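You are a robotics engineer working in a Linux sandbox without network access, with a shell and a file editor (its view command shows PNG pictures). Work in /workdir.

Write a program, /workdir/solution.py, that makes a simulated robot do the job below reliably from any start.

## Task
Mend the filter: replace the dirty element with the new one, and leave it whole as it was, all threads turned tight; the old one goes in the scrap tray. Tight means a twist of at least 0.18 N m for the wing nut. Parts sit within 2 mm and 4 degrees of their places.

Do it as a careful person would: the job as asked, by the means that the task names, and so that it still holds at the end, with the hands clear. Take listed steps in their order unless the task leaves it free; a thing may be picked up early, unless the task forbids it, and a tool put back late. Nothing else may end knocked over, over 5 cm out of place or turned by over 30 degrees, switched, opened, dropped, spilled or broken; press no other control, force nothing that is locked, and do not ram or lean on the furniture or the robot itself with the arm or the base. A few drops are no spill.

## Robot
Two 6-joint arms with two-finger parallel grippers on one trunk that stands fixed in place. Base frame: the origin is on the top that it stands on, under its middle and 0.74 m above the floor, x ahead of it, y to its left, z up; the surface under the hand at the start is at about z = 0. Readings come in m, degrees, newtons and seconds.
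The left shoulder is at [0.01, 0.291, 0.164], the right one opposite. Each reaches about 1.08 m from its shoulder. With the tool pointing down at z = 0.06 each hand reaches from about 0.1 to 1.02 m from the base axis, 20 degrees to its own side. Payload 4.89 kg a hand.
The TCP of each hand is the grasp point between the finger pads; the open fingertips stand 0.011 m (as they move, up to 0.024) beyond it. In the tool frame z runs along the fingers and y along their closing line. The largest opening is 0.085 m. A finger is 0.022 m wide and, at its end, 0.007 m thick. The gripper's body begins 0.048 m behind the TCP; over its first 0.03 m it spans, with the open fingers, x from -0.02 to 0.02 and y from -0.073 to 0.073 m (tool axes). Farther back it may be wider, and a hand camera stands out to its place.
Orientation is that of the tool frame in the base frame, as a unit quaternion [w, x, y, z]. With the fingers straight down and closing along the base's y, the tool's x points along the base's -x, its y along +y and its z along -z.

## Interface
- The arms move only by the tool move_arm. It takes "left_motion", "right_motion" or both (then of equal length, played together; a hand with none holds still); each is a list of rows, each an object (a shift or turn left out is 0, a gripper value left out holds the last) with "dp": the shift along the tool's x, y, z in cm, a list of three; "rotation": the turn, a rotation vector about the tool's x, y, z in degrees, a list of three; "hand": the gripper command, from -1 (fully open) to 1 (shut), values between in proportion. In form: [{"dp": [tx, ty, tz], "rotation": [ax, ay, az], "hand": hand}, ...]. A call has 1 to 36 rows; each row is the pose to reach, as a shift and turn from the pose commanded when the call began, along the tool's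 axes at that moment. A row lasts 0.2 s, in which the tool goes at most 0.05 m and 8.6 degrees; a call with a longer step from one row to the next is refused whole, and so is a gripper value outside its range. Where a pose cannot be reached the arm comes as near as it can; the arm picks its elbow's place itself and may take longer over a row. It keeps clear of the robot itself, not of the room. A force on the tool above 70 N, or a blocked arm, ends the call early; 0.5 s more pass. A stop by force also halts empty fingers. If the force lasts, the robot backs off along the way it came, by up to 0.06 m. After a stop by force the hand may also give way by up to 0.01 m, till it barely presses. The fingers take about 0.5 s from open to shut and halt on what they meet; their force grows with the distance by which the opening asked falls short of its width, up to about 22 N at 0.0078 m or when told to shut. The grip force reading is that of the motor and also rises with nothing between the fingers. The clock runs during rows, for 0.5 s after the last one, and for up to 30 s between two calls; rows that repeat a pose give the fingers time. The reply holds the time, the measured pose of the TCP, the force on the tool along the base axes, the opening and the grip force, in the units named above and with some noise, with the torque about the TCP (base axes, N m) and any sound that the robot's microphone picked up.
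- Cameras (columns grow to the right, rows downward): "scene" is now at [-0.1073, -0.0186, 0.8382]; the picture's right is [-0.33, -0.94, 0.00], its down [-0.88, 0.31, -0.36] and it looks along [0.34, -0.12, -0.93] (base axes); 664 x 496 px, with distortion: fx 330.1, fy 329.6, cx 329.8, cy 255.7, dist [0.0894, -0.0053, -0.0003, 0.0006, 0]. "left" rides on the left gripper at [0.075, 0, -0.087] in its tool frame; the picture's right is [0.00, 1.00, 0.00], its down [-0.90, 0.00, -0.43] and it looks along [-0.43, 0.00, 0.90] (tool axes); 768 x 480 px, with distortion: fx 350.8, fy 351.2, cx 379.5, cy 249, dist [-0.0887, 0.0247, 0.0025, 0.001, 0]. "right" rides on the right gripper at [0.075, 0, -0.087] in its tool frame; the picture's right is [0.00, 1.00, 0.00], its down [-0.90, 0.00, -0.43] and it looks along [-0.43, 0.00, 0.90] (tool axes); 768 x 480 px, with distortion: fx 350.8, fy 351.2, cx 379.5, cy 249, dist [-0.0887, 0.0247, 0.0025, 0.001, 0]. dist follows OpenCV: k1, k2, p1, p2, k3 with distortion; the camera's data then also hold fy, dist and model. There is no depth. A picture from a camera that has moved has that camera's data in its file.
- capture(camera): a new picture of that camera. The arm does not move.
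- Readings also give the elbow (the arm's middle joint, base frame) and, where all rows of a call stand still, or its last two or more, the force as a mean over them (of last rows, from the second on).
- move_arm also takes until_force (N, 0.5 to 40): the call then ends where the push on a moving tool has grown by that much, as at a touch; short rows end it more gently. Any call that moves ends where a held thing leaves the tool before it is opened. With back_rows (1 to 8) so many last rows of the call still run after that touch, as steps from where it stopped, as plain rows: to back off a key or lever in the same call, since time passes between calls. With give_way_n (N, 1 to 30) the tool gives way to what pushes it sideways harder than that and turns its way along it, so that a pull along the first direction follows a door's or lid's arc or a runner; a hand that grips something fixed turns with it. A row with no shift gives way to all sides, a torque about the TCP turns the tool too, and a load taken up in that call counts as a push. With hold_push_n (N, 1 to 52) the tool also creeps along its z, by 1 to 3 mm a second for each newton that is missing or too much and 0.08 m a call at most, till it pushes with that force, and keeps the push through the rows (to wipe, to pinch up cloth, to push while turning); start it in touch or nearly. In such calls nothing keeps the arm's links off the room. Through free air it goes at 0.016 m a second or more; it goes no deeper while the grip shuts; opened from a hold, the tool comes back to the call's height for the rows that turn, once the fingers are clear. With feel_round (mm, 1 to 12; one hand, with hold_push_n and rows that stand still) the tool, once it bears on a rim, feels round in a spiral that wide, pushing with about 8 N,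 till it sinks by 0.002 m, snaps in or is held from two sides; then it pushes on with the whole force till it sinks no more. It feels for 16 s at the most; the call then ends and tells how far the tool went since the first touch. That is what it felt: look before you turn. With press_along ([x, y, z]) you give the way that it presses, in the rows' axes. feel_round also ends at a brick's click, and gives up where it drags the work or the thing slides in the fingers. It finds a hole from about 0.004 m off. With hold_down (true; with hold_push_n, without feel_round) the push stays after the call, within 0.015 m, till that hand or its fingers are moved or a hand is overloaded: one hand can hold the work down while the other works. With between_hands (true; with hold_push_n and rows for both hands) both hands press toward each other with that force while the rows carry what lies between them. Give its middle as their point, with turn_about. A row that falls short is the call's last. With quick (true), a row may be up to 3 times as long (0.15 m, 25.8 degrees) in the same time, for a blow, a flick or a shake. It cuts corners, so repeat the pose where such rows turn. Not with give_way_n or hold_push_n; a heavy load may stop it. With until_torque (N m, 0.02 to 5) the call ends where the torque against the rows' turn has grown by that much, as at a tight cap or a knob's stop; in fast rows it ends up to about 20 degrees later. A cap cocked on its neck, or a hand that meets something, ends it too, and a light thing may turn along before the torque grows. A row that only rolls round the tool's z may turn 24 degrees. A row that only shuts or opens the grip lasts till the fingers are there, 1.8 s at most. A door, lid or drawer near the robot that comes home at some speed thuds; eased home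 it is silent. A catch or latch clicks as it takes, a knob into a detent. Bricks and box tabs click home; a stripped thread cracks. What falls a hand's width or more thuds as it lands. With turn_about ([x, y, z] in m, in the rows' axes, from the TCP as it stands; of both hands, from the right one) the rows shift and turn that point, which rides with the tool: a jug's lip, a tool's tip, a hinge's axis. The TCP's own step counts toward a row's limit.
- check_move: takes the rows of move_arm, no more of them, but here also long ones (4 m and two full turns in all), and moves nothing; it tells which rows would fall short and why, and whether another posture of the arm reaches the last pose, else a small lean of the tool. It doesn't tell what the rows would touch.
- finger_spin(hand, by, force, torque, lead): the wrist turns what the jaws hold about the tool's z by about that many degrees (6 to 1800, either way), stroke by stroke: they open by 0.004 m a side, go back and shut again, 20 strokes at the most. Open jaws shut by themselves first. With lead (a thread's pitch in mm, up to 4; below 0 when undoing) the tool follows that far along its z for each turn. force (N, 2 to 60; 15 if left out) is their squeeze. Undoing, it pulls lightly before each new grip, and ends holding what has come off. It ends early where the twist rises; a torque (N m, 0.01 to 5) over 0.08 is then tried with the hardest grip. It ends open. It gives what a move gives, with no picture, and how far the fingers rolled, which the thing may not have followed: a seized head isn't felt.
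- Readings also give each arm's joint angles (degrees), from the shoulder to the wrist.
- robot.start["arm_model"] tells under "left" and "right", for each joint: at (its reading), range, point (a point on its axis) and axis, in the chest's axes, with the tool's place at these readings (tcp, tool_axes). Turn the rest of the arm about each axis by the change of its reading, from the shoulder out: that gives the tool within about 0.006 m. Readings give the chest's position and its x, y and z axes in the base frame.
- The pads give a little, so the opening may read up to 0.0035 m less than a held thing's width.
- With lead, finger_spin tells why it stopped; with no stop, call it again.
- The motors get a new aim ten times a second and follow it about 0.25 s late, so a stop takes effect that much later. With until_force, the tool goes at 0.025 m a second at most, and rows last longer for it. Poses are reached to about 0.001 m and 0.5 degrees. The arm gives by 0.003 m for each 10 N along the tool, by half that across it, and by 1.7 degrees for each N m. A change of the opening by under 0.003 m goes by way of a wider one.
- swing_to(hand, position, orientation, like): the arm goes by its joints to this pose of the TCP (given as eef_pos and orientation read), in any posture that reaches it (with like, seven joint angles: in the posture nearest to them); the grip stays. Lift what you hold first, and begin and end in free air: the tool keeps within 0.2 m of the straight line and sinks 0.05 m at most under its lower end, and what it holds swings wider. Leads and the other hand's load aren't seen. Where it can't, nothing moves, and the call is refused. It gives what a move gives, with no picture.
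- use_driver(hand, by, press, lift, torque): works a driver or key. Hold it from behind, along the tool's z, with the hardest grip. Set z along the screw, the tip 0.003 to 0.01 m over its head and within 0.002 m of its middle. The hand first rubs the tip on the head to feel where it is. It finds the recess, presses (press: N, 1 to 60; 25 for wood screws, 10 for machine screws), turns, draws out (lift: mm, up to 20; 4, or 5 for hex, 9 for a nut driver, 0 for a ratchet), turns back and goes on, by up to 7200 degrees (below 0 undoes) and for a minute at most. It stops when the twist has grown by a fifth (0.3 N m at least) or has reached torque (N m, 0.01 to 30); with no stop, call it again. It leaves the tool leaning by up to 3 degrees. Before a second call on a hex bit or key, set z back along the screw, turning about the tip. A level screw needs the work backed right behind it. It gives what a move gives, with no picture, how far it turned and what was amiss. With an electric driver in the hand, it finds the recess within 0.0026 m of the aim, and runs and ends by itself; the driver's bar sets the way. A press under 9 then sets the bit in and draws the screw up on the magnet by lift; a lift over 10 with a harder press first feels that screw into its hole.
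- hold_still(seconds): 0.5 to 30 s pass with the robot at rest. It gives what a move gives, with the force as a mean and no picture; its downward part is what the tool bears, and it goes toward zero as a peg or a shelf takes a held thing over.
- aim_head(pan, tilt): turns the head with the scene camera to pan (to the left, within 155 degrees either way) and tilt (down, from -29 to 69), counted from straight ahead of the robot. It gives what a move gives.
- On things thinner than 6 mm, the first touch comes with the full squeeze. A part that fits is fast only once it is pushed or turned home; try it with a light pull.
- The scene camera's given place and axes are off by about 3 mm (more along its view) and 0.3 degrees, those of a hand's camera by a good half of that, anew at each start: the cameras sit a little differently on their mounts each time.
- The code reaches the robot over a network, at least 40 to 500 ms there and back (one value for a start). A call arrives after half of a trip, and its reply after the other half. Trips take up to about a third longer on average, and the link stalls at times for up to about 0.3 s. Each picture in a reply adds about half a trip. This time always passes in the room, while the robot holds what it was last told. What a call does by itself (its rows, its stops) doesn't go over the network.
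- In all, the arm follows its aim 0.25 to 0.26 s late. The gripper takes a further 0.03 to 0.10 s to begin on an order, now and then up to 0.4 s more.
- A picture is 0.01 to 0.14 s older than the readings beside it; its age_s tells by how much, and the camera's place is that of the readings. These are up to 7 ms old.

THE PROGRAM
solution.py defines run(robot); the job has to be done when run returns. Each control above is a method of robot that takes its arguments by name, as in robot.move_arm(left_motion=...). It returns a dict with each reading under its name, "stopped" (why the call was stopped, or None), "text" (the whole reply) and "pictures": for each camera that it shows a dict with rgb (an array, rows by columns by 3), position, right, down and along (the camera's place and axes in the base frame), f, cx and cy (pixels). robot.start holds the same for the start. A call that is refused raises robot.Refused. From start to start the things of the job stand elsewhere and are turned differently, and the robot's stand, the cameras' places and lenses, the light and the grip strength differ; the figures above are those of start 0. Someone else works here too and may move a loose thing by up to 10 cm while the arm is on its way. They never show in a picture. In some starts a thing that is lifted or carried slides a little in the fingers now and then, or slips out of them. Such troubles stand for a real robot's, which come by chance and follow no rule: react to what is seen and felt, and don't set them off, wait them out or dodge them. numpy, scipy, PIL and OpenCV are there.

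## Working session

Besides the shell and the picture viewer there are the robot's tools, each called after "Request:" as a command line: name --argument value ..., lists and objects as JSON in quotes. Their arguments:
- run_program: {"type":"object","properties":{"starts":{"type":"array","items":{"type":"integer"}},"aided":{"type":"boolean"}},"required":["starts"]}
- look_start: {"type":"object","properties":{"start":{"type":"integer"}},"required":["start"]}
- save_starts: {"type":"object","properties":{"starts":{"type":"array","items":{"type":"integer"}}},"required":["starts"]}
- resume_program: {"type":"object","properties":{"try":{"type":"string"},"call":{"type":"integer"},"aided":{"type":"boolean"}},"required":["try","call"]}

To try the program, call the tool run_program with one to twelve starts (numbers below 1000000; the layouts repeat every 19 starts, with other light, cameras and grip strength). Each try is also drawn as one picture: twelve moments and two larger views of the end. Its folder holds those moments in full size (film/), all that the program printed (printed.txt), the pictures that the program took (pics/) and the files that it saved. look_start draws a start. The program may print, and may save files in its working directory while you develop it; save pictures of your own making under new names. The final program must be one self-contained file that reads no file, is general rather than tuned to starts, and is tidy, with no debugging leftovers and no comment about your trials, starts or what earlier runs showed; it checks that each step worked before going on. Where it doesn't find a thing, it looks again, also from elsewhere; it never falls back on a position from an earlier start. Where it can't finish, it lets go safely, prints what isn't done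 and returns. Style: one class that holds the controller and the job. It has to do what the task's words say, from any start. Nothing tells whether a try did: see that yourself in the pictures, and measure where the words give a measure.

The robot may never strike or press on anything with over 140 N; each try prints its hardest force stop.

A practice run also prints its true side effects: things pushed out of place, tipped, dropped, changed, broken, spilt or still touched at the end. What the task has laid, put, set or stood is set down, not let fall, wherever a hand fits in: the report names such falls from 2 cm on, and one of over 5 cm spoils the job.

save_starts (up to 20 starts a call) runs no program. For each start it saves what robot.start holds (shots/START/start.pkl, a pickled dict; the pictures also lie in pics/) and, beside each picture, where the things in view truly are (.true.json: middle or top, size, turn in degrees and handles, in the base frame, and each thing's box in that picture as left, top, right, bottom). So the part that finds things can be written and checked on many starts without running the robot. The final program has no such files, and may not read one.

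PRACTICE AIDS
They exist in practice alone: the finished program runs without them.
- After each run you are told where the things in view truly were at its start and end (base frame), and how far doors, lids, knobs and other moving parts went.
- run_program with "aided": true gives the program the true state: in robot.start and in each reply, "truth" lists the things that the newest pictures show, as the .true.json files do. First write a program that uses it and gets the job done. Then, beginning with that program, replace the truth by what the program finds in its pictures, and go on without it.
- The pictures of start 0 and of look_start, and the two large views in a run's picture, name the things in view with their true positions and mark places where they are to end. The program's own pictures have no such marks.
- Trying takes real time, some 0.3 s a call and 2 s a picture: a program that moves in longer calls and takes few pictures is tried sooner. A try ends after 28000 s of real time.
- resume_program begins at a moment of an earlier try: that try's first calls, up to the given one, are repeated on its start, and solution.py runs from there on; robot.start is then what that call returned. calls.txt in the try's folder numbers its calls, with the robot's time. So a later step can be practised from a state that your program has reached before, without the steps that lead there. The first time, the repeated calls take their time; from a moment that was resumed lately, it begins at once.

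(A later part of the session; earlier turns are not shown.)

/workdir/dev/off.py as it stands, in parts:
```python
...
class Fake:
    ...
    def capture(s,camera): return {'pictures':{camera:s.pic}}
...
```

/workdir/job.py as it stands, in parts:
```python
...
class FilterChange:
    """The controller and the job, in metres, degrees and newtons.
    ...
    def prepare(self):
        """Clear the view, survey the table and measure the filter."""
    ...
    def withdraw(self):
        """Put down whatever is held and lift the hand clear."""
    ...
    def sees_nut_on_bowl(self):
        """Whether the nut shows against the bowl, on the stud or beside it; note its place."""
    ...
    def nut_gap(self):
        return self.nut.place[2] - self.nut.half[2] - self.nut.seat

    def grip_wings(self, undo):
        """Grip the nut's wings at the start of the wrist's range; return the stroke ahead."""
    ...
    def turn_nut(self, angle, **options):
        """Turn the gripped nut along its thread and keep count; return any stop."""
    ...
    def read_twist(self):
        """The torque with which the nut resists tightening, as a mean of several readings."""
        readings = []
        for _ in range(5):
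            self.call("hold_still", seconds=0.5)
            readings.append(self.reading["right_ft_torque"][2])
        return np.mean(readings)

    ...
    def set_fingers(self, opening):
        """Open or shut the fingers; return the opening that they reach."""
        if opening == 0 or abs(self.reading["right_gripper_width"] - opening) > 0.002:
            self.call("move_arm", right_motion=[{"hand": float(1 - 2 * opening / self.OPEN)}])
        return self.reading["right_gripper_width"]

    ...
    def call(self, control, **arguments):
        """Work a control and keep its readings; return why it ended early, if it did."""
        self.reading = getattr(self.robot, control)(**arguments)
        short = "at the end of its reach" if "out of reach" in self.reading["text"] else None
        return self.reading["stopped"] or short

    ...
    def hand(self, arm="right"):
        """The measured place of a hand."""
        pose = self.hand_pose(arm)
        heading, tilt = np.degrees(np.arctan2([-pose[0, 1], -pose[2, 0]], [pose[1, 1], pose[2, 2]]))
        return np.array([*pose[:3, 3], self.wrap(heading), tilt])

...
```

Request:
run_program --starts '[2000,2001,2002,2003,2004,2005,2006,2007,2008,2009,2010,2011]'

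```text
start 2000: the program ran to its end; ended at 600 s after 417 calls; force stops 0; side effects: none; picture: runs/034_start2000/film.png
truly, at the start (base frame, m): new element middle [0.324, 0.066, 0.023], turned 80.0 degrees; filter bowl middle [0.185, 0.1, 0.06], turned -90.0 degrees; wing nut middle [0.185, 0.1, 0.101], turned -90.0 degrees; scrap tray top [0.176, -0.089, 0.004], turned -95.0 degrees; leaflet middle [0.518, 0.017, 0.133], turned -78.0 degrees
truly, at the end (base frame, m): new element middle [0.185, 0.1, 0.059], turned 81.0 degrees; filter bowl middle [0.185, 0.099, 0.06], turned -91.0 degrees; wing nut middle [0.185, 0.1, 0.101], turned -71.0 degrees; dirty element middle [0.174, -0.089, 0.027], turned 135.0 degrees; scrap tray top [0.176, -0.089, 0.004], turned -95.0 degrees; scrap tray middle [0.176, -0.089, 0.013], turned -95.0 degrees; leaflet middle [0.518, 0.017, 0.133], turned -78.0 degrees
The filter is mended.

start 2001: the program ran to its end; ended at 684 s after 448 calls; force stops 0; side effects: none; picture: runs/034_start2001/film.png
truly, at the start (base frame, m): new element middle [0.202, 0.126, 0.023], turned 100.0 degrees; filter bowl middle [0.185, 0.0, 0.06], turned -90.0 degrees; wing nut middle [0.185, 0.0, 0.101], turned -90.0 degrees; scrap tray top [0.237, -0.127, 0.004], turned -64.0 degrees; leaflet middle [0.481, 0.027, 0.133], turned -76.0 degrees
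truly, at the end (base frame, m): filter bowl middle [0.186, 0.0, 0.06], turned -87.0 degrees; wing nut middle [0.185, 0.0, 0.101], turned 96.0 degrees; dirty element middle [0.233, -0.128, 0.027], turned 135.0 degrees; scrap tray top [0.237, -0.127, 0.004], turned -64.0 degrees; scrap tray middle [0.237, -0.127, 0.013], turned -64.0 degrees; leaflet middle [0.481, 0.027, 0.133], turned -76.0 degrees
The filter is mended.

start 2002: the program ran to its end; ended at 679 s after 474 calls; force stops 0; side effects: none; picture: runs/034_start2002/film.png
truly, at the start (base frame, m): new element middle [0.163, 0.23, 0.023], turned -46.0 degrees; filter bowl middle [0.235, 0.05, 0.06], turned -90.0 degrees; wing nut middle [0.235, 0.05, 0.101], turned -90.0 degrees; scrap tray top [0.206, -0.136, 0.004], turned -121.0 degrees; leaflet middle [0.5, 0.004, 0.133], turned -75.0 degrees
truly, at the end (base frame, m): filter bowl middle [0.235, 0.051, 0.06], turned -87.0 degrees; wing nut middle [0.235, 0.05, 0.101], turned -94.0 degrees; dirty element middle [0.2, -0.136, 0.027], turned 135.0 degrees; scrap tray top [0.206, -0.136, 0.004], turned -121.0 degrees; scrap tray middle [0.206, -0.136, 0.013], turned -121.0 degrees; leaflet middle [0.5, 0.004, 0.133], turned -75.0 degrees
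The filter is mended.

start 2003: the program ran to its end; ended at 647 s after 418 calls; force stops 0; side effects: none; picture: runs/034_start2003/film.png
truly, at the start (base frame, m): new element middle [0.208, 0.178, 0.023], turned 62.0 degrees; filter bowl middle [0.185, 0.0, 0.06], turned -90.0 degrees; wing nut middle [0.185, 0.0, 0.101], turned -90.0 degrees; scrap tray top [0.139, -0.153, 0.004], turned -101.0 degrees; leaflet middle [0.42, -0.086, 0.133], turned -83.0 degrees
truly, at the end (base frame, m): filter bowl middle [0.186, 0.0, 0.06], turned -90.0 degrees; wing nut middle [0.185, 0.0, 0.101], turned -76.0 degrees; dirty element middle [0.134, -0.152, 0.027], turned 150.0 degrees; scrap tray top [0.139, -0.153, 0.004], turned -101.0 degrees; scrap tray middle [0.139, -0.153, 0.013], turned -101.0 degrees; leaflet middle [0.42, -0.086, 0.133], turned -83.0 degrees
The filter is mended.

start 2004: the program ran to its end; ended at 729 s after 425 calls; force stops 0; side effects: none; picture: runs/034_start2004/film.png
truly, at the start (base frame, m): new element middle [0.339, 0.033, 0.023], turned 4.0 degrees; filter bowl middle [0.235, 0.0, 0.06], turned -90.0 degrees; wing nut middle [0.235, 0.0, 0.101], turned -90.0 degrees; scrap tray top [0.276, -0.129, 0.004], turned -78.0 degrees; leaflet middle [0.546, 0.029, 0.133], turned -76.0 degrees; scrap tray middle [0.276, -0.129, 0.013], turned -78.0 degrees
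truly, at the end (base frame, m): filter bowl middle [0.236, 0.0, 0.06], turned -91.0 degrees; wing nut middle [0.235, 0.0, 0.101], turned -81.0 degrees; dirty element middle [0.271, -0.131, 0.027], turned 105.0 degrees; scrap tray top [0.276, -0.129, 0.004], turned -78.0 degrees; scrap tray middle [0.276, -0.129, 0.013], turned -78.0 degrees; leaflet middle [0.546, 0.029, 0.133], turned -76.0 degrees
The filter is mended.

start 2005: the program ran to its end; ended at 600 s after 423 calls; force stops 0; side effects: none; picture: runs/034_start2005/film.png
truly, at the start (base frame, m): new element middle [0.113, 0.194, 0.023], turned -175.0 degrees; filter bowl middle [0.235, 0.1, 0.06], turned -90.0 degrees; wing nut middle [0.235, 0.1, 0.101], turned -90.0 degrees; scrap tray top [0.203, -0.04, 0.004], turned -100.0 degrees; leaflet middle [0.411, 0.227, 0.133], turned -83.0 degrees; scrap tray middle [0.203, -0.04, 0.013], turned -100.0 degrees
truly, at the end (base frame, m): filter bowl middle [0.235, 0.101, 0.06], turned -90.0 degrees; wing nut middle [0.235, 0.1, 0.101], turned -112.0 degrees; dirty element middle [0.2, -0.041, 0.027], turned 150.0 degrees; scrap tray top [0.203, -0.04, 0.004], turned -100.0 degrees; leaflet middle [0.411, 0.227, 0.133], turned -83.0 degrees; scrap tray middle [0.203, -0.04, 0.013], turned -100.0 degrees
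The filter is mended.

start 2006: the program ran to its end; ended at 587 s after 414 calls; force stops 0; side effects: none; picture: runs/034_start2006/film.png
truly, at the start (base frame, m): new element middle [0.268, 0.182, 0.023], turned -146.0 degrees; filter bowl middle [0.235, 0.05, 0.06], turned -90.0 degrees; wing nut middle [0.235, 0.05, 0.101], turned -90.0 degrees; scrap tray top [0.218, -0.092, 0.004], turned -70.0 degrees; leaflet middle [0.533, 0.157, 0.133], turned -91.0 degrees; scrap tray middle [0.218, -0.092, 0.013], turned -70.0 degrees
truly, at the end (base frame, m): filter bowl middle [0.235, 0.049, 0.06], turned -90.0 degrees; wing nut middle [0.235, 0.05, 0.101], turned -80.0 degrees; dirty element middle [0.213, -0.089, 0.027], turned 120.0 degrees; scrap tray top [0.218, -0.092, 0.004], turned -70.0 degrees; scrap tray middle [0.218, -0.092, 0.013], turned -70.0 degrees; leaflet middle [0.533, 0.157, 0.133], turned -91.0 degrees
The filter is mended.

start 2007: the program ran to its end; ended at 591 s after 416 calls; force stops 0; side effects: none; picture: runs/034_start2007/film.png
truly, at the start (base frame, m): new element middle [0.098, 0.125, 0.023], turned 69.0 degrees; filter bowl middle [0.135, 0.0, 0.06], turned -90.0 degrees; wing nut middle [0.135, 0.0, 0.101], turned -90.0 degrees; scrap tray top [0.099, -0.152, 0.004], turned -113.0 degrees; leaflet middle [0.423, -0.112, 0.133], turned -75.0 degrees
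truly, at the end (base frame, m): filter bowl middle [0.135, 0.0, 0.06], turned -119.0 degrees; wing nut middle [0.135, 0.0, 0.101], turned -93.0 degrees; dirty element middle [0.096, -0.154, 0.027], turned 120.0 degrees; scrap tray top [0.099, -0.152, 0.004], turned -113.0 degrees; scrap tray middle [0.099, -0.152, 0.013], turned -113.0 degrees; leaflet middle [0.423, -0.112, 0.133], turned -75.0 degrees
The filter is mended.

start 2008: the program ran to its end; ended at 586 s after 407 calls; force stops 0; side effects: none; picture: runs/034_start2008/film.png
truly, at the start (base frame, m): new element middle [0.217, 0.258, 0.023], turned 115.0 degrees; filter bowl middle [0.185, 0.1, 0.06], turned -90.0 degrees; wing nut middle [0.185, 0.1, 0.101], turned -90.0 degrees; scrap tray top [0.159, -0.117, 0.004], turned -120.0 degrees; leaflet middle [0.483, 0.116, 0.133], turned -110.0 degrees; scrap tray middle [0.159, -0.117, 0.013], turned -120.0 degrees
truly, at the end (base frame, m): new element middle [0.185, 0.1, 0.059], turned 115.0 degrees; filter bowl middle [0.185, 0.099, 0.06], turned -93.0 degrees; wing nut middle [0.185, 0.1, 0.101], turned -83.0 degrees; dirty element middle [0.152, -0.119, 0.027], turned 135.0 degrees; scrap tray top [0.159, -0.117, 0.004], turned -120.0 degrees; scrap tray middle [0.159, -0.117, 0.013], turned -120.0 degrees; leaflet middle [0.483, 0.116, 0.133], turned -110.0 degrees
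The filter is mended.

start 2009: the program ran to its end; ended at 617 s after 415 calls; force stops 0; side effects: none; picture: runs/034_start2009/film.png
truly, at the start (base frame, m): new element middle [0.277, 0.167, 0.023], turned -150.0 degrees; filter bowl middle [0.185, 0.0, 0.06], turned -90.0 degrees; wing nut middle [0.185, 0.0, 0.101], turned -90.0 degrees; scrap tray top [0.217, -0.158, 0.004], turned -77.0 degrees; leaflet middle [0.474, -0.085, 0.133], turned -80.0 degrees; scrap tray middle [0.217, -0.158, 0.013], turned -77.0 degrees
truly, at the end (base frame, m): filter bowl middle [0.184, 0.001, 0.06], turned -90.0 degrees; wing nut middle [0.185, 0.0, 0.101], turned -91.0 degrees; dirty element middle [0.216, -0.156, 0.027], turned 150.0 degrees; scrap tray top [0.217, -0.158, 0.004], turned -77.0 degrees; scrap tray middle [0.217, -0.158, 0.013], turned -77.0 degrees; leaflet middle [0.474, -0.085, 0.133], turned -80.0 degrees
The filter is mended.

start 2010: the program ran to its end; ended at 604 s after 402 calls; force stops 0; side effects: none; picture: runs/034_start2010/film.png
truly, at the start (base frame, m): new element middle [0.343, 0.133, 0.023], turned -96.0 degrees; filter bowl middle [0.235, 0.1, 0.06], turned -90.0 degrees; wing nut middle [0.235, 0.1, 0.101], turned -90.0 degrees; scrap tray top [0.279, -0.033, 0.004], turned -68.0 degrees; leaflet middle [0.565, 0.046, 0.133], turned -85.0 degrees; scrap tray middle [0.279, -0.033, 0.013], turned -68.0 degrees
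truly, at the end (base frame, m): filter bowl middle [0.235, 0.101, 0.06], turned -90.0 degrees; wing nut middle [0.235, 0.1, 0.101], turned -84.0 degrees; dirty element middle [0.272, -0.031, 0.027], turned 135.0 degrees; scrap tray top [0.279, -0.033, 0.004], turned -68.0 degrees; scrap tray middle [0.279, -0.033, 0.013], turned -68.0 degrees; leaflet middle [0.565, 0.046, 0.133], turned -85.0 degrees
The filter is mended.

start 2011: the program ran to its end; ended at 602 s after 401 calls; force stops 0; side effects: none; picture: runs/034_start2011/film.png
truly, at the start (base frame, m): new element middle [0.104, 0.133, 0.023], turned -69.0 degrees; filter bowl middle [0.235, 0.05, 0.06], turned -90.0 degrees; wing nut middle [0.235, 0.05, 0.101], turned -90.0 degrees; scrap tray top [0.317, -0.126, 0.004], turned -66.0 degrees; leaflet middle [0.561, 0.061, 0.133], turned -89.0 degrees; scrap tray middle [0.317, -0.126, 0.013], turned -66.0 degrees
truly, at the end (base frame, m): filter bowl middle [0.234, 0.05, 0.06], turned -90.0 degrees; wing nut middle [0.235, 0.05, 0.101], turned 106.0 degrees; dirty element middle [0.314, -0.127, 0.027], turned 135.0 degrees; scrap tray top [0.317, -0.126, 0.004], turned -66.0 degrees; scrap tray middle [0.317, -0.126, 0.013], turned -66.0 degrees; leaflet middle [0.561, 0.061, 0.133], turned -89.0 degrees
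The filter is mended.
```

```bash
cd /workdir && cat > dev/ends.py <<'EOF'
import sys,glob,cv2,numpy as np
ims=[]
for d in sorted(glob.glob('/workdir/runs/%s_start*'%sys.argv[1])):
    im=cv2.imread(d+'/film.png')[600:1000,640:1280]; im=cv2.resize(im,(400,250),interpolation=cv2.INTER_AREA)
    cv2.putText(im,d.split('start')[-1],(5,20),0,0.6,(0,0,0),2); ims.append(im)
while len(ims)%3: ims.append(np.zeros_like(ims[0]))
cv2.imwrite('/workdir/tmp/a.png',np.vstack([np.hstack(ims[i:i+3]) for i in range(0,len(ims),3)]))
EOF
python3 dev/ends.py 034; tail -2 runs/034_start2000/calls.txt; cp solution.py tmp/final_034.py; cat job.py - > solution.py <<'EOF'


def run(robot):
    j=FilterChange(robot); j.call("hold_still",seconds=0.5)
    def truth():
        return [o for o in robot.capture(camera="right")["truth"] if o["name"]=="wing nut"][0]
    o=truth(); print("end state",o["centre"],o["yaw"])
    j.base.place=np.array([*o["centre"][:2],0.003,0,0]); j.nut.place=np.array([*o["centre"],o["yaw"],0.])
    print(j.grip_wings(undo=False)); z=j.read_twist(); h=j.hand()[3]
    for k in range(9):
        j.turn_nut(-2); t=j.read_twist()-z
        print("hand %.1f twist %.2f nut %s"%(j.hand()[3]-h,t,truth()["yaw"]))
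        if t>0.36: break
EOF
```

```text
416 594.7 s capture
417 599.9 s move_arm
```

View /workdir/tmp/a.png

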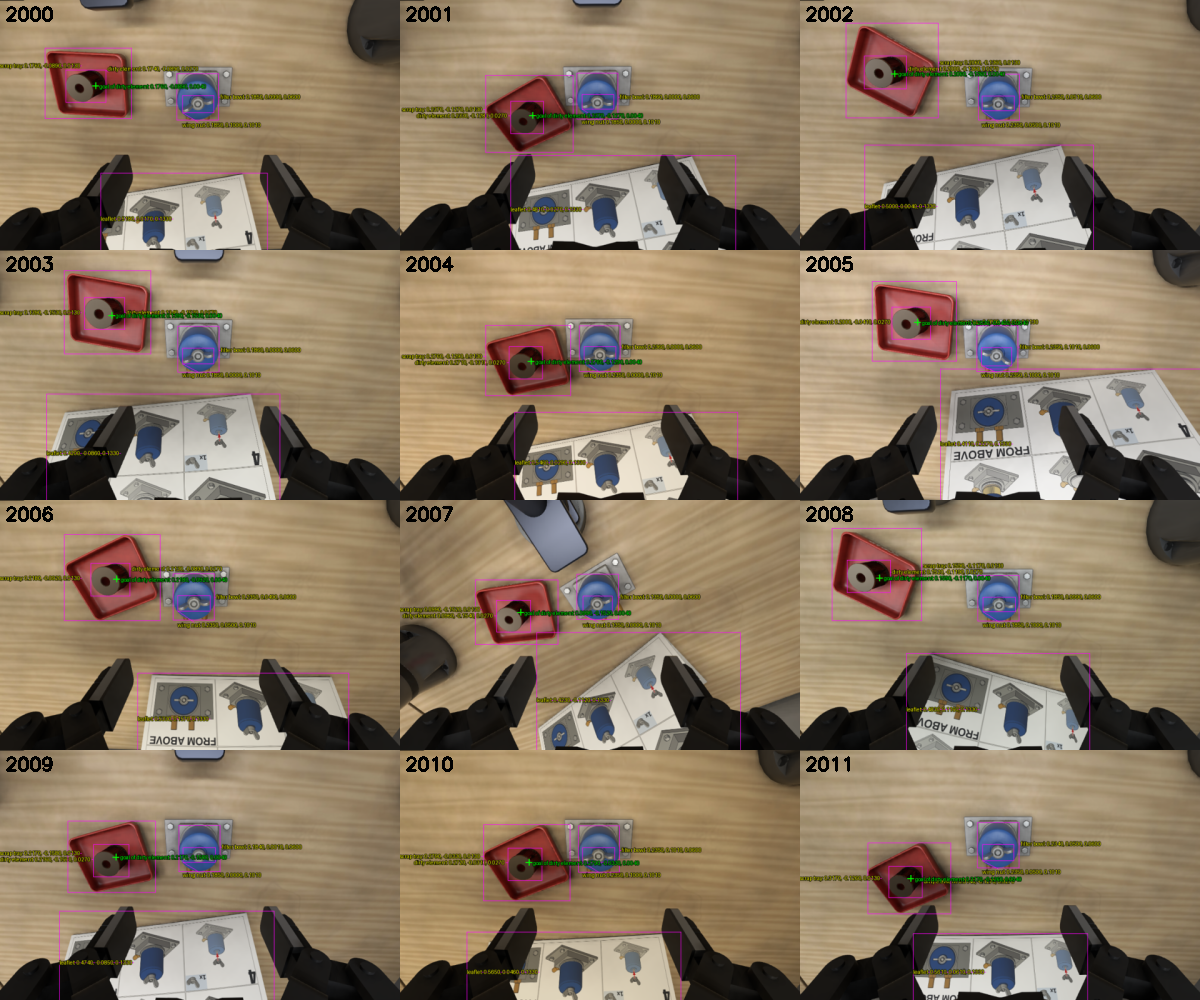

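Request:
resume_program --try "034_start2000" --call 417 --aided true

```text
start 2000: the program ran to its end; ended at 709 s after 89 calls; force stops 0; side effects: none; picture: runs/035_start2000/film.png
truly, at the start (base frame, m): new element middle [0.324, 0.066, 0.023], turned 80.0 degrees; filter bowl middle [0.185, 0.1, 0.06], turned -90.0 degrees; wing nut middle [0.185, 0.1, 0.101], turned -90.0 degrees; scrap tray top [0.176, -0.089, 0.004], turned -95.0 degrees; leaflet middle [0.518, 0.017, 0.133], turned -78.0 degrees
truly, at the end (base frame, m): new element middle [0.185, 0.1, 0.059], turned 83.0 degrees; filter bowl middle [0.11, 0.235, 0.03], turned -90.0 degrees; wing nut middle [0.287, 0.212, 0.011], turned -44.0 degrees; dirty element middle [0.179, -0.091, 0.027], turned 135.0 degrees; scrap tray top [0.176, -0.089, 0.004], turned -95.0 degrees; leaflet middle [0.518, 0.017, 0.133], turned -78.0 degrees; scrap tray middle [0.176, -0.089, 0.013], turned -95.0 degrees
end state [0.287, 0.211, 0.011] -44.0
0
hand -2.2 twist 0.03 nut -44.0
hand -4.3 twist 0.02 nut -44.0
hand -6.3 twist 0.02 nut -44.0
hand -8.1 twist 0.02 nut -44.0
hand -10.3 twist 0.01 nut -44.0
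hand -12.1 twist 0.02 nut -44.0
hand -14.2 twist 0.02 nut -44.0
hand -16.1 twist 0.01 nut -44.0
hand -18.0 twist 0.01 nut -44.0
```

```bash
cd /workdir && cat job.py - > solution.py <<'EOF'


def run(robot):
    j=FilterChange(robot); j.run()
    def truth():
        return [o for o in robot.capture(camera="right")["truth"] if o["name"]=="wing nut"][0]
    o=truth(); print("end state",o["centre"],o["yaw"],end=": ")
    j.nut.place[3]=o["yaw"]
    j.grip_wings(undo=False); z=(j.read_twist()+j.read_twist())/2; print("gripped",truth()["yaw"],end=" | ")
    for k in range(14):
        j.turn_nut(-2.5); t=(j.read_twist()+j.read_twist())/2-z
        print("%.2f@%d"%(t,truth()["yaw"]),end=" ")
        if t>0.36: break
EOF
```

```text
(no output)
```

Request:
run_program --starts '[2000,2003,2011,2005]' --aided true

```text
start 2000: the program ran to its end; ended at 857 s after 647 calls; force stops 0; side effects: none; picture: runs/036_start2000/film.png
truly, at the start (base frame, m): new element middle [0.324, 0.066, 0.023], turned 80.0 degrees; filter bowl middle [0.185, 0.1, 0.06], turned -90.0 degrees; wing nut middle [0.185, 0.1, 0.101], turned -90.0 degrees; scrap tray top [0.176, -0.089, 0.004], turned -95.0 degrees; leaflet middle [0.518, 0.017, 0.133], turned -78.0 degrees
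truly, at the end (base frame, m): new element middle [0.185, 0.1, 0.059], turned 81.0 degrees; filter bowl middle [0.185, 0.099, 0.06], turned -93.0 degrees; wing nut middle [0.185, 0.1, 0.101], turned -136.0 degrees; dirty element middle [0.173, -0.09, 0.027], turned 135.0 degrees; scrap tray top [0.176, -0.089, 0.004], turned -95.0 degrees; scrap tray middle [0.176, -0.089, 0.013], turned -95.0 degrees; leaflet middle [0.518, 0.017, 0.133], turned -78.0 degrees
The filter is mended.
end state [0.185, 0.1, 0.101] -136.0: gripped -136.0 | -0.01@-136 0.00@-136 -0.00@-136 0.00@-136 0.00@-136 0.00@-136 0.00@-136 -0.01@-136 -0.00@-136 0.00@-136 -0.01@-136 -0.00@-136 -0.00@-136 -0.01@-136

start 2003: the program ran to its end; ended at 883 s after 626 calls; force stops 0; side effects: none; picture: runs/036_start2003/film.png
truly, at the start (base frame, m): new element middle [0.208, 0.178, 0.023], turned 62.0 degrees; filter bowl middle [0.185, 0.0, 0.06], turned -90.0 degrees; wing nut middle [0.185, 0.0, 0.101], turned -90.0 degrees; scrap tray top [0.139, -0.153, 0.004], turned -101.0 degrees; leaflet middle [0.42, -0.086, 0.133], turned -83.0 degrees
truly, at the end (base frame, m): filter bowl middle [0.186, 0.0, 0.06], turned -89.0 degrees; wing nut middle [0.185, 0.0, 0.101], turned 94.0 degrees; dirty element middle [0.132, -0.156, 0.027], turned 135.0 degrees; scrap tray top [0.139, -0.153, 0.004], turned -101.0 degrees; scrap tray middle [0.139, -0.153, 0.013], turned -101.0 degrees; leaflet middle [0.42, -0.086, 0.133], turned -83.0 degrees
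The filter is mended.
end state [0.185, 0.0, 0.101] 94.0: gripped 94.0 | 0.00@94 -0.01@94 -0.02@94 -0.01@94 0.00@94 -0.02@94 -0.00@94 0.00@94 -0.01@94 -0.00@94 -0.01@94 -0.01@94 -0.01@94 -0.00@94

start 2011: the program ran to its end; ended at 808 s after 606 calls; force stops 0; side effects: none; picture: runs/036_start2011/film.png
truly, at the start (base frame, m): new element middle [0.104, 0.133, 0.023], turned -69.0 degrees; filter bowl middle [0.235, 0.05, 0.06], turned -90.0 degrees; wing nut middle [0.235, 0.05, 0.101], turned -90.0 degrees; scrap tray top [0.317, -0.126, 0.004], turned -66.0 degrees; leaflet middle [0.561, 0.061, 0.133], turned -89.0 degrees; scrap tray middle [0.317, -0.126, 0.013], turned -66.0 degrees
truly, at the end (base frame, m): filter bowl middle [0.235, 0.049, 0.06], turned -91.0 degrees; wing nut middle [0.235, 0.05, 0.101], turned -99.0 degrees; dirty element middle [0.313, -0.126, 0.027], turned 135.0 degrees; scrap tray top [0.317, -0.126, 0.004], turned -66.0 degrees; scrap tray middle [0.317, -0.126, 0.013], turned -66.0 degrees; leaflet middle [0.561, 0.061, 0.133], turned -89.0 degrees
The filter is mended.
end state [0.235, 0.05, 0.101] -99.0: gripped -99.0 | -0.01@-99 0.00@-99 0.00@-99 -0.01@-99 -0.00@-99 -0.01@-99 0.00@-99 -0.00@-99 -0.01@-99 -0.00@-99 -0.01@-99 0.00@-99 -0.02@-99 0.00@-99

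start 2005: the program ran to its end; ended at 804 s after 625 calls; force stops 0; side effects: none; picture: runs/036_start2005/film.png
truly, at the start (base frame, m): new element middle [0.113, 0.194, 0.023], turned -175.0 degrees; filter bowl middle [0.235, 0.1, 0.06], turned -90.0 degrees; wing nut middle [0.235, 0.1, 0.101], turned -90.0 degrees; scrap tray top [0.203, -0.04, 0.004], turned -100.0 degrees; leaflet middle [0.411, 0.227, 0.133], turned -83.0 degrees; scrap tray middle [0.203, -0.04, 0.013], turned -100.0 degrees
truly, at the end (base frame, m): filter bowl middle [0.235, 0.099, 0.06], turned -91.0 degrees; wing nut middle [0.235, 0.1, 0.101], turned -92.0 degrees; dirty element middle [0.203, -0.043, 0.027], turned 150.0 degrees; scrap tray top [0.203, -0.04, 0.004], turned -100.0 degrees; scrap tray middle [0.203, -0.04, 0.013], turned -100.0 degrees; leaflet middle [0.411, 0.227, 0.133], turned -83.0 degrees
The filter is mended.
end state [0.235, 0.1, 0.101] -92.0: gripped -92.0 | 0.01@-92 0.00@-92 0.02@-92 0.01@-92 0.01@-92 0.00@-92 0.01@-92 0.01@-92 0.00@-92 0.01@-92 0.01@-92 0.02@-92 0.01@-92 0.00@-92
```

```bash
cd /workdir && cat job.py - > solution.py <<'EOF'


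def run(robot):
    j=FilterChange(robot); j.run()
    def truth():
        return [o for o in robot.capture(camera="right")["truth"] if o["name"]=="wing nut"][0]
    o=truth(); print("end state",o["centre"],o["yaw"],end=": ")
    j.grip_wings(undo=False); z=(j.read_twist()+j.read_twist())/2; print("gripped",j.reading["right_gripper_width"],truth()["yaw"],end=" | ")
    for k in range(14):
        j.turn_nut(-2.0); t=(j.read_twist()+j.read_twist())/2-z
        print("%.2f@%d"%(t,truth()["yaw"]),end=" ")
        if t>0.36: break
EOF
```

```text
(no output)
```

Request:
run_program --starts '[2000,2003,2011,2005]' --aided true

```text
start 2000: the program ran to its end; ended at 777 s after 582 calls; force stops 0; side effects: of nut is still touched; picture: runs/037_start2000/film.png
truly, at the start (base frame, m): new element middle [0.324, 0.066, 0.023], turned 80.0 degrees; filter bowl middle [0.185, 0.1, 0.06], turned -90.0 degrees; wing nut middle [0.185, 0.1, 0.101], turned -90.0 degrees; scrap tray top [0.176, -0.089, 0.004], turned -95.0 degrees; leaflet middle [0.518, 0.017, 0.133], turned -78.0 degrees
truly, at the end (base frame, m): new element middle [0.185, 0.1, 0.059], turned 81.0 degrees; filter bowl middle [0.185, 0.1, 0.06], turned -90.0 degrees; wing nut middle [0.185, 0.1, 0.101], turned 54.0 degrees; dirty element middle [0.174, -0.091, 0.027], turned 135.0 degrees; scrap tray top [0.176, -0.089, 0.004], turned -95.0 degrees; scrap tray middle [0.176, -0.089, 0.013], turned -95.0 degrees; leaflet middle [0.518, 0.017, 0.133], turned -78.0 degrees
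The filter is mended.
end state [0.185, 0.1, 0.101] 78.0: gripped 0.0041 78.0 | 0.14@76 0.19@74 0.21@72 0.24@70 0.26@68 0.27@67 0.29@65 0.31@63 0.32@61 0.33@59 0.34@57 0.35@56 0.36@54

start 2003: the program ran to its end; ended at 846 s after 579 calls; force stops 0; side effects: of nut is still touched; picture: runs/037_start2003/film.png
truly, at the start (base frame, m): new element middle [0.208, 0.178, 0.023], turned 62.0 degrees; filter bowl middle [0.185, 0.0, 0.06], turned -90.0 degrees; wing nut middle [0.185, 0.0, 0.101], turned -90.0 degrees; scrap tray top [0.139, -0.153, 0.004], turned -101.0 degrees; leaflet middle [0.42, -0.086, 0.133], turned -83.0 degrees
truly, at the end (base frame, m): filter bowl middle [0.185, -0.001, 0.06], turned -92.0 degrees; wing nut middle [0.185, 0.0, 0.101], turned 81.0 degrees; dirty element middle [0.133, -0.154, 0.027], turned 150.0 degrees; scrap tray top [0.139, -0.153, 0.004], turned -101.0 degrees; scrap tray middle [0.139, -0.153, 0.013], turned -101.0 degrees; leaflet middle [0.42, -0.086, 0.133], turned -83.0 degrees
The filter is mended.
end state [0.185, 0.0, 0.101] 102.0: gripped 0.0042 102.0 | 0.18@100 0.22@98 0.25@96 0.23@94 0.29@92 0.29@90 0.31@88 0.33@86 0.34@85 0.35@83 0.37@81

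start 2011: the program ran to its end; ended at 705 s after 514 calls; force stops 0; side effects: of nut is still touched; picture: runs/037_start2011/film.png
truly, at the start (base frame, m): new element middle [0.104, 0.133, 0.023], turned -69.0 degrees; filter bowl middle [0.235, 0.05, 0.06], turned -90.0 degrees; wing nut middle [0.235, 0.05, 0.101], turned -90.0 degrees; scrap tray top [0.317, -0.126, 0.004], turned -66.0 degrees; leaflet middle [0.561, 0.061, 0.133], turned -89.0 degrees; scrap tray middle [0.317, -0.126, 0.013], turned -66.0 degrees
truly, at the end (base frame, m): filter bowl middle [0.235, 0.05, 0.06], turned -90.0 degrees; wing nut middle [0.235, 0.05, 0.101], turned -103.0 degrees; dirty element middle [0.313, -0.125, 0.027], turned 135.0 degrees; scrap tray middle [0.317, -0.126, 0.013], turned -66.0 degrees; leaflet middle [0.561, 0.061, 0.133], turned -89.0 degrees
The filter is mended.
end state [0.235, 0.05, 0.101] -88.0: gripped 0.0036 -88.0 | 0.20@-89 0.24@-91 0.29@-93 0.29@-95 0.35@-97 0.33@-99 0.36@-101 0.38@-103

start 2005: the program ran to its end; ended at 662 s after 506 calls; force stops 0; side effects: of nut is still touched; picture: runs/037_start2005/film.png
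truly, at the start (base frame, m): new element middle [0.113, 0.194, 0.023], turned -175.0 degrees; filter bowl middle [0.235, 0.1, 0.06], turned -90.0 degrees; wing nut middle [0.235, 0.1, 0.101], turned -90.0 degrees; scrap tray top [0.203, -0.04, 0.004], turned -100.0 degrees; leaflet middle [0.411, 0.227, 0.133], turned -83.0 degrees; scrap tray middle [0.203, -0.04, 0.013], turned -100.0 degrees
truly, at the end (base frame, m): filter bowl middle [0.235, 0.099, 0.06], turned -90.0 degrees; wing nut middle [0.235, 0.1, 0.101], turned -118.0 degrees; dirty element middle [0.2, -0.041, 0.027], turned 120.0 degrees; scrap tray top [0.203, -0.04, 0.004], turned -100.0 degrees; scrap tray middle [0.203, -0.04, 0.013], turned -100.0 degrees; leaflet middle [0.411, 0.227, 0.133], turned -83.0 degrees
The filter is mended.
end state [0.235, 0.1, 0.101] -109.0: gripped 0.0039 -109.0 | 0.23@-110 0.33@-112 0.32@-114 0.36@-116 0.38@-118
```

```bash
cd /workdir && cat job.py - > solution.py <<'EOF'


def run(robot):
    j=FilterChange(robot); j.prepare(); j.sees_nut_on_bowl(); out=open("log.txt","w")
    def yaw():
        return [o for o in robot.capture(camera="right")["truth"] if o["name"]=="wing nut"][0]["yaw"]
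    def series(n=4,s=1.0):
        r=[]
        for _ in range(n):
            j.call("hold_still",seconds=s); r.append(j.reading["right_ft_torque"][2])
        return r
    def log(*a): print(*a,file=out,flush=True)
    log("free",series(8))
    for rnd in range(7):
        ok=j.grip_wings(undo=False); log("grip",ok,j.reading["right_gripper_width"],"hand %.1f"%j.hand()[3],yaw(),series(6),j.reading["right_ft_force"])
        if not ok: break
        for k in range(5):
            stop=j.turn_nut(-(2 if rnd<2 else 4 if rnd<4 else 8)); t=j.reading["right_ft_torque"][2]; h=j.reading.get("heard"); s=series()
            log("  hand %.1f nut %d now %.2f then"%(j.hand()[3],yaw(),t),s,"mean %.3f"%np.mean(s),j.reading["right_ft_force"],"w",j.reading["right_gripper_width"],h or "",stop or "")
        j.set_fingers(0.055); log("open",yaw(),"%.3f"%np.mean(series(6))); j.nut.place[3]=yaw()+90
    j.withdraw()
EOF
```

```text
(no output)
```

Request:
run_program --starts '[2000,2005]' --aided true

```text
start 2000: the program ran to its end; ended at 501 s after 377 calls; force stops 0; side effects: none; picture: runs/038_start2000/film.png
truly, at the start (base frame, m): new element middle [0.324, 0.066, 0.023], turned 80.0 degrees; filter bowl middle [0.185, 0.1, 0.06], turned -90.0 degrees; wing nut middle [0.185, 0.1, 0.101], turned -90.0 degrees; scrap tray top [0.176, -0.089, 0.004], turned -95.0 degrees; leaflet middle [0.518, 0.017, 0.133], turned -78.0 degrees
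truly, at the end (base frame, m): new element middle [0.324, 0.066, 0.023], turned 80.0 degrees; filter bowl middle [0.185, 0.1, 0.06], turned -90.0 degrees; wing nut middle [0.185, 0.1, 0.101], turned -154.0 degrees; scrap tray top [0.176, -0.089, 0.004], turned -95.0 degrees; scrap tray middle [0.176, -0.089, 0.013], turned -95.0 degrees; leaflet middle [0.518, 0.017, 0.133], turned -78.0 degrees

start 2005: the program ran to its end; ended at 471 s after 376 calls; force stops 0; side effects: none; picture: runs/038_start2005/film.png
truly, at the start (base frame, m): new element middle [0.113, 0.194, 0.023], turned -175.0 degrees; filter bowl middle [0.235, 0.1, 0.06], turned -90.0 degrees; wing nut middle [0.235, 0.1, 0.101], turned -90.0 degrees; scrap tray top [0.203, -0.04, 0.004], turned -100.0 degrees; leaflet middle [0.411, 0.227, 0.133], turned -83.0 degrees; scrap tray middle [0.203, -0.04, 0.013], turned -100.0 degrees
truly, at the end (base frame, m): new element middle [0.113, 0.194, 0.023], turned -175.0 degrees; filter bowl middle [0.235, 0.1, 0.06], turned -90.0 degrees; wing nut middle [0.235, 0.1, 0.101], turned -155.0 degrees; scrap tray top [0.203, -0.04, 0.004], turned -100.0 degrees; leaflet middle [0.411, 0.227, 0.133], turned -83.0 degrees; scrap tray middle [0.203, -0.04, 0.013], turned -100.0 degrees
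```

```bash
cd /workdir && cat runs/038_start2000/log.txt | cut -c1-130; cat runs/038_start2005/log.txt | sed 's/then \[[^]]*\]//' | cut -c1-100
```

```text
free [-0.02, -0.04, 0.01, -0.03, -0.02, 0.02, 0.0, 0.01]
grip -140.0 0.0042 hand 90.2 -90.0 [-0.04, 0.0, -0.03, 0.0, -0.01, -0.02] [-2.9, 0.4, 0.8]
  hand 88.3 nut -92 now 0.13 then [0.05, 0.1, 0.07, 0.05] mean 0.068 [-3.8, -0.9, 2.9] w 0.0042  
  hand 86.4 nut -93 now 0.14 then [0.06, 0.1, 0.05, 0.03] mean 0.060 [-4.2, -0.4, 2.6] w 0.0042  
  hand 84.6 nut -95 now 0.16 then [0.15, 0.09, 0.06, 0.08] mean 0.095 [-1.5, -3.8, 3.7] w 0.0042  
  hand 82.5 nut -97 now 0.16 then [0.1, 0.07, 0.06, 0.09] mean 0.080 [0.2, -0.6, 3.0] w 0.0042  
  hand 80.6 nut -99 now 0.17 then [0.13, 0.09, 0.11, 0.13] mean 0.115 [-0.6, 3.0, 2.4] w 0.0042  
open -99.0 0.008
grip -131.0 0.0039 hand 81.1 -99.0 [-0.05, -0.02, -0.04, -0.05, -0.04, -0.06] [-3.5, 0.9, 0.7]
  hand 79.4 nut -100 now 0.21 then [0.13, 0.1, 0.08, 0.11] mean 0.105 [-3.9, 3.3, 0.1] w 0.0039  
  hand 77.5 nut -102 now 0.19 then [0.15, 0.09, 0.09, 0.08] mean 0.102 [0.4, 3.2, -0.3] w 0.0039  
  hand 75.5 nut -104 now 0.24 then [0.21, 0.13, 0.08, 0.09] mean 0.128 [-2.4, 3.4, 0.6] w 0.0042  
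  hand 73.7 nut -106 now 0.27 then [0.15, 0.13, 0.13, 0.11] mean 0.130 [-0.9, 5.4, 0.2] w 0.0038  
  hand 71.6 nut -108 now 0.31 then [0.2, 0.2, 0.15, 0.14] mean 0.173 [-5.2, 4.2, 0.4] w 0.0039  
open -108.0 0.007
grip -122.0 0.0037 hand 71.9 -108.0 [0.05, 0.04, 0.04, 0.05, 0.0, 0.07] [-2.0, 1.2, 1.1]
  hand 68.2 nut -111 now 0.36 then [0.25, 0.23, 0.19, 0.17] mean 0.210 [-3.1, 0.4, -0.9] w 0.004  
  hand 64.6 nut -115 now 0.43 then [0.44, 0.38, 0.37, 0.24] mean 0.357 [-4.0, 2.5, 1.1] w 0.0044  
  hand 60.9 nut -117 now 0.49 then [0.42, 0.43, 0.47, 0.46] mean 0.445 [-4.5, 2.9, 0.1] w 0.0048  
  hand 57.1 nut -120 now 0.52 then [0.46, 0.44, 0.5, 0.44] mean 0.460 [-4.5, 4.1, -0.2] w 0.0052  
  hand 52.9 nut -122 now 0.56 then [0.5, 0.52, 0.51, 0.5] mean 0.508 [-3.1, 3.2, 2.2] w 0.0058  
open -122.0 -0.005
grip -108.0 0.0041 hand 57.4 -122.0 [0.05, 0.06, 0.06, 0.07, 0.05, 0.03] [-3.0, 3.5, 1.4]
  hand 54.3 nut -124 now 0.46 then [0.46, 0.42, 0.46, 0.45] mean 0.448 [-2.6, 3.1, -0.3] w 0.0044  
  hand 50.2 nut -126 now 0.50 then [0.48, 0.49, 0.5, 0.43] mean 0.475 [-5.2, -0.6, 1.0] w 0.0058  
  hand 46.4 nut -128 now 0.61 then [0.53, 0.49, 0.52, 0.52] mean 0.515 [-5.9, 2.5, 0.0] w 0.0063  
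  hand 42.2 nut -130 now 0.56 then [0.52, 0.49, 0.49, 0.5] mean 0.500 [-5.7, 2.7, -0.7] w 0.0071  
  hand 38.4 nut -132 now 0.55 then [0.55, 0.54, 0.52, 0.56] mean 0.542 [-2.5, 2.4, 1.0] w 0.0082  
open -132.0 0.000
grip -98.0 0.004 hand 48.1 -132.0 [0.01, -0.01, -0.01, 0.04, 0.07, 0.02] [-2.7, 0.6, 0.7]
  hand 41.0 nut -133 now 0.57 then [0.54, 0.53, 0.52, 0.51] mean 0.525 [-3.4, 1.4, -0.4] w 0.0061  
  hand 33.1 nut -135 now 0.62 then [0.58, 0.55, 0.56, 0.55] mean 0.560 [-3.7, -0.4, 2.0] w 0.0087  
  hand 25.1 nut -137 now 0.66 then [0.55, 0.58, 0.58, 0.57] mean 0.570 [-0.4, 4.4, 0.5] w 0.0112  
  hand 17.2 nut -139 now 0.72 then [0.61, 0.6, 0.63, 0.59] mean 0.607 [-2.6, 2.0, 2.2] w 0.0142  
  hand 9.4 nut -141 now 0.79 then [0.73, 0.65, 0.71, 0.64] mean 0.682 [-2.7, 3.5, 0.0] w 0.0168  
open -141.0 -0.007
grip -89.0 0.0042 hand 38.9 -141.0 [0.1, 0.1, 0.12, 0.15, 0.1, 0.09] [-1.0, 3.6, 0.2]
  hand 32.0 nut -142 now 0.57 then [0.52, 0.52, 0.56, 0.5] mean 0.525 [-3.3, 3.4, -0.3] w 0.0062  
  hand 23.5 nut -143 now 0.66 then [0.54, 0.56, 0.55, 0.57] mean 0.555 [0.3, 2.6, -0.1] w 0.009  
  hand 15.9 nut -145 now 0.60 then [0.62, 0.57, 0.57, 0.6] mean 0.590 [-3.0, 0.3, 0.3] w 0.0121  
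  hand 7.8 nut -146 now 0.78 then [0.64, 0.59, 0.59, 0.63] mean 0.612 [-1.0, 4.2, 0.1] w 0.0147  
  hand -0.2 nut -148 now 0.90 then [0.77, 0.72, 0.69, 0.71] mean 0.722 [-2.4, 0.7, -0.2] w 0.0181  
open -148.0 0.003
grip -82.0 0.0042 hand 32.2 -148.0 [0.0, -0.04, -0.06, -0.03, -0.01, -0.03] [-1.6, 0.0, 2.8]
  hand 25.0 nut -149 now 0.55 then [0.54, 0.54, 0.49, 0.55] mean 0.530 [0.3, 4.1, -0.6] w 0.0065  
  hand 17.0 nut -150 now 0.60 then [0.58, 0.6, 0.57, 0.52] mean 0.568 [-2.3, 1.4, -2.0] w 0.009  
  hand 9.1 nut -151 now 0.68 then [0.61, 0.6, 0.6, 0.57] mean 0.595 [0.9, 0.0, 0.2] w 0.0118  
  hand 1.0 nut -152 now 0.80 then [0.7, 0.64, 0.63, 0.65] mean 0.655 [-2.8, 1.3, 0.7] w 0.0153  
  hand -6.9 nut -154 now 0.97 then [0.76, 0.71, 0.7, 0.68] mean 0.713 [-0.9, 2.8, 1.3] w 0.0182  
open -154.0 -0.007
free [0.02, -0.02, 0.01, -0.02, -0.02, -0.01, 0.01, -0.02]
grip -140.0 0.0038 hand 90.0 -90.0 [-0.03, 0.01, -0.01, 0.01, 0.02, 0.03] [-1.5, 0.1, -0.1]
  hand 88.1 nut -92 now 0.10  mean 0.050 [2.5, -1.1, -0.3] w 0.0038  
  hand 86.0 nut -94 now 0.08  mean 0.087 [-0.2, 0.3, -1.2] w 0.0038  
  hand 84.1 nut -96 now 0.14  mean 0.062 [0.8, -0.6, 0.0] w 0.0038  
  hand 82.1 nut -98 now 0.15  mean 0.098 [-0.5, -0.5, -1.0] w 0.0038  
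  hand 80.3 nut -99 now 0.19  mean 0.085 [-0.3, -1.1, -3.3] w 0.0038  
open -100.0 0.003
grip -130.0 0.0039 hand 80.3 -100.0 [0.07, 0.08, 0.03, 0.05, 0.06, 0.02] [2.1, -0.1, -0.9]
  hand 78.2 nut -101 now 0.23  mean 0.110 [3.8, -1.0, 2.4] w 0.0039  
  hand 76.4 nut -103 now 0.24  mean 0.112 [3.5, -0.3, 1.9] w 0.004  
  hand 74.6 nut -105 now 0.25  mean 0.125 [2.7, 0.0, 3.1] w 0.0041  
  hand 72.6 nut -107 now 0.31  mean 0.158 [4.6, 3.0, -0.3] w 0.0038  
  hand 70.5 nut -109 now 0.35  mean 0.190 [1.1, 2.3, 0.5] w 0.0039  
open -109.0 0.002
grip -121.0 0.0041 hand 70.8 -109.0 [0.03, 0.02, 0.08, 0.02, 0.03, 0.03] [1.1, -0.1, 0.7]
  hand 66.5 nut -113 now 0.41  mean 0.235 [-0.5, 0.6, 1.0] w 0.0039  
  hand 62.9 nut -116 now 0.46  mean 0.422 [-0.6, -2.2, 1.8] w 0.0045  
  hand 59.2 nut -119 now 0.50  mean 0.453 [0.0, 0.0, 1.1] w 0.0048  
  hand 55.0 nut -121 now 0.54  mean 0.505 [-1.2, -2.1, 1.4] w 0.0056  
  hand 51.1 nut -123 now 0.57  mean 0.530 [-0.1, -0.4, 2.1] w 0.0062  
open -124.0 -0.012
grip -106.0 0.004 hand 56.3 -124.0 [0.03, 0.02, 0.08, 0.07, 0.06, 0.04] [0.0, -2.5, 0.9]
  hand 52.9 nut -125 now 0.47  mean 0.490 [-0.4, -0.8, 0.1] w 0.0047  
  hand 48.9 nut -127 now 0.57  mean 0.505 [3.2, -0.3, 0.9] w 0.0054  
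  hand 45.2 nut -129 now 0.58  mean 0.542 [3.2, 0.0, 0.1] w 0.006  
  hand 41.3 nut -131 now 0.60  mean 0.555 [-0.4, -0.3, 0.0] w 0.0068  
  hand 37.1 nut -133 now 0.62  mean 0.565 [0.7, 0.1, 0.4] w 0.0081  
open -133.0 -0.008
grip -97.0 0.0039 hand 47.0 -133.0 [0.04, 0.11, 0.06, 0.03, 0.05, 0.08] [-0.7, 1.0, 0.1]
  hand 39.8 nut -134 now 0.53  mean 0.545 [0.8, 0.6, 0.3] w 0.0065  
  hand 32.0 nut -136 now 0.66  mean 0.590 [1.5, -0.6, 0.3] w 0.0088  
  hand 24.1 nut -138 now 0.77  mean 0.602 [-0.4, -0.5, 3.9] w 0.0114  
  hand 16.2 nut -139 now 0.73  mean 0.658 [0.0, -1.2, 1.7] w 0.014  
  hand 8.4 nut -142 now 0.94  mean 0.730 [1.8, 0.4, 0.6] w 0.0167  
open -142.0 0.007
grip -88.0 0.0042 hand 37.9 -142.0 [0.14, 0.16, 0.13, 0.18, 0.13, 0.18] [-1.2, 3.5, 0.6]
  hand 30.9 nut -143 now 0.59  mean 0.558 [-3.0, 4.7, -0.4] w 0.0064  
  hand 22.7 nut -144 now 0.66  mean 0.590 [-4.7, 3.1, -0.9] w 0.0093  
  hand 14.6 nut -145 now 0.74  mean 0.645 [-3.6, 0.8, 0.0] w 0.0119  
  hand 7.0 nut -147 now 0.86  mean 0.710 [-6.0, 1.8, 1.1] w 0.0147  
  hand -0.9 nut -149 now 0.96  mean 0.748 [-2.9, 4.8, 1.9] w 0.0183  
open -149.0 0.003
grip -81.0 0.004 hand 31.2 -149.0 [0.04, 0.0, 0.06, 0.03, 0.01, 0.02] [-1.7, 3.1, 0.5]
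  hand 24.2 nut -149 now 0.57  mean 0.535 [0.0, 2.9, -0.2] w 0.0064  
  hand 16.2 nut -150 now 0.62  mean 0.580 [-2.5, 3.5, 0.9] w 0.0089  
  hand 8.3 nut -152 now 0.70  mean 0.640 [-3.4, 2.1, -0.7] w 0.012  
  hand 0.6 nut -153 now 0.79  mean 0.708 [-4.4, 0.6, 0.0] w 0.0152  
  hand -7.5 nut -154 now 0.95  mean 0.770 [-2.3, 4.4, -0.6] w 0.0185  
open -155.0 0.005
```

```bash
cd /workdir && cat job.py - > solution.py <<'EOF'


def run(robot):
    j=FilterChange(robot); out=open("log.txt","w")
    def yaw():
        return [o for o in robot.capture(camera="right")["truth"] if o["name"]=="wing nut"][0]["yaw"]
    def series(n=4,s=1.0):
        r=[]
        for _ in range(n):
            j.call("hold_still",seconds=s); r.append(j.reading["right_ft_torque"][2])
        return r
    def log(*a): print(*a,file=out,flush=True)
    def tighten():
        for _ in range(24):
            stroke=j.grip_wings(undo=False)
            if j.turn_nut(stroke,pace=20 if j.nut_gap()>0.002 else 8,until_torque=0.1): break
        log("stop hand %.1f"%j.hand()[3],yaw(),"now",j.reading["right_ft_torque"][2],series(),"gap %.4f"%j.nut_gap(),"F",j.reading["right_finger_force"])
        for rnd in range(6):
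            ok=j.grip_wings(undo=False); log("grip %.1f"%j.hand()[3],yaw(),"%.3f"%np.mean(series()))
            if not ok: break
            for k in range(4):
                stop=j.turn_nut(-(4 if rnd<4 else 8)); t=j.reading["right_ft_torque"][2]; h=j.reading.get("heard"); s=series()
                log("  hand %.1f nut %d now %.2f"%(j.hand()[3],yaw(),t),"held %.2f"%np.mean(s),"Fz",j.reading["right_ft_force"][2],"w",j.reading["right_gripper_width"],h or "",stop or "")
            j.set_fingers(0.055); j.nut.place[3]=yaw()+90
        return True
    j.tighten=tighten; j.run()
EOF
```

```text
(no output)
```

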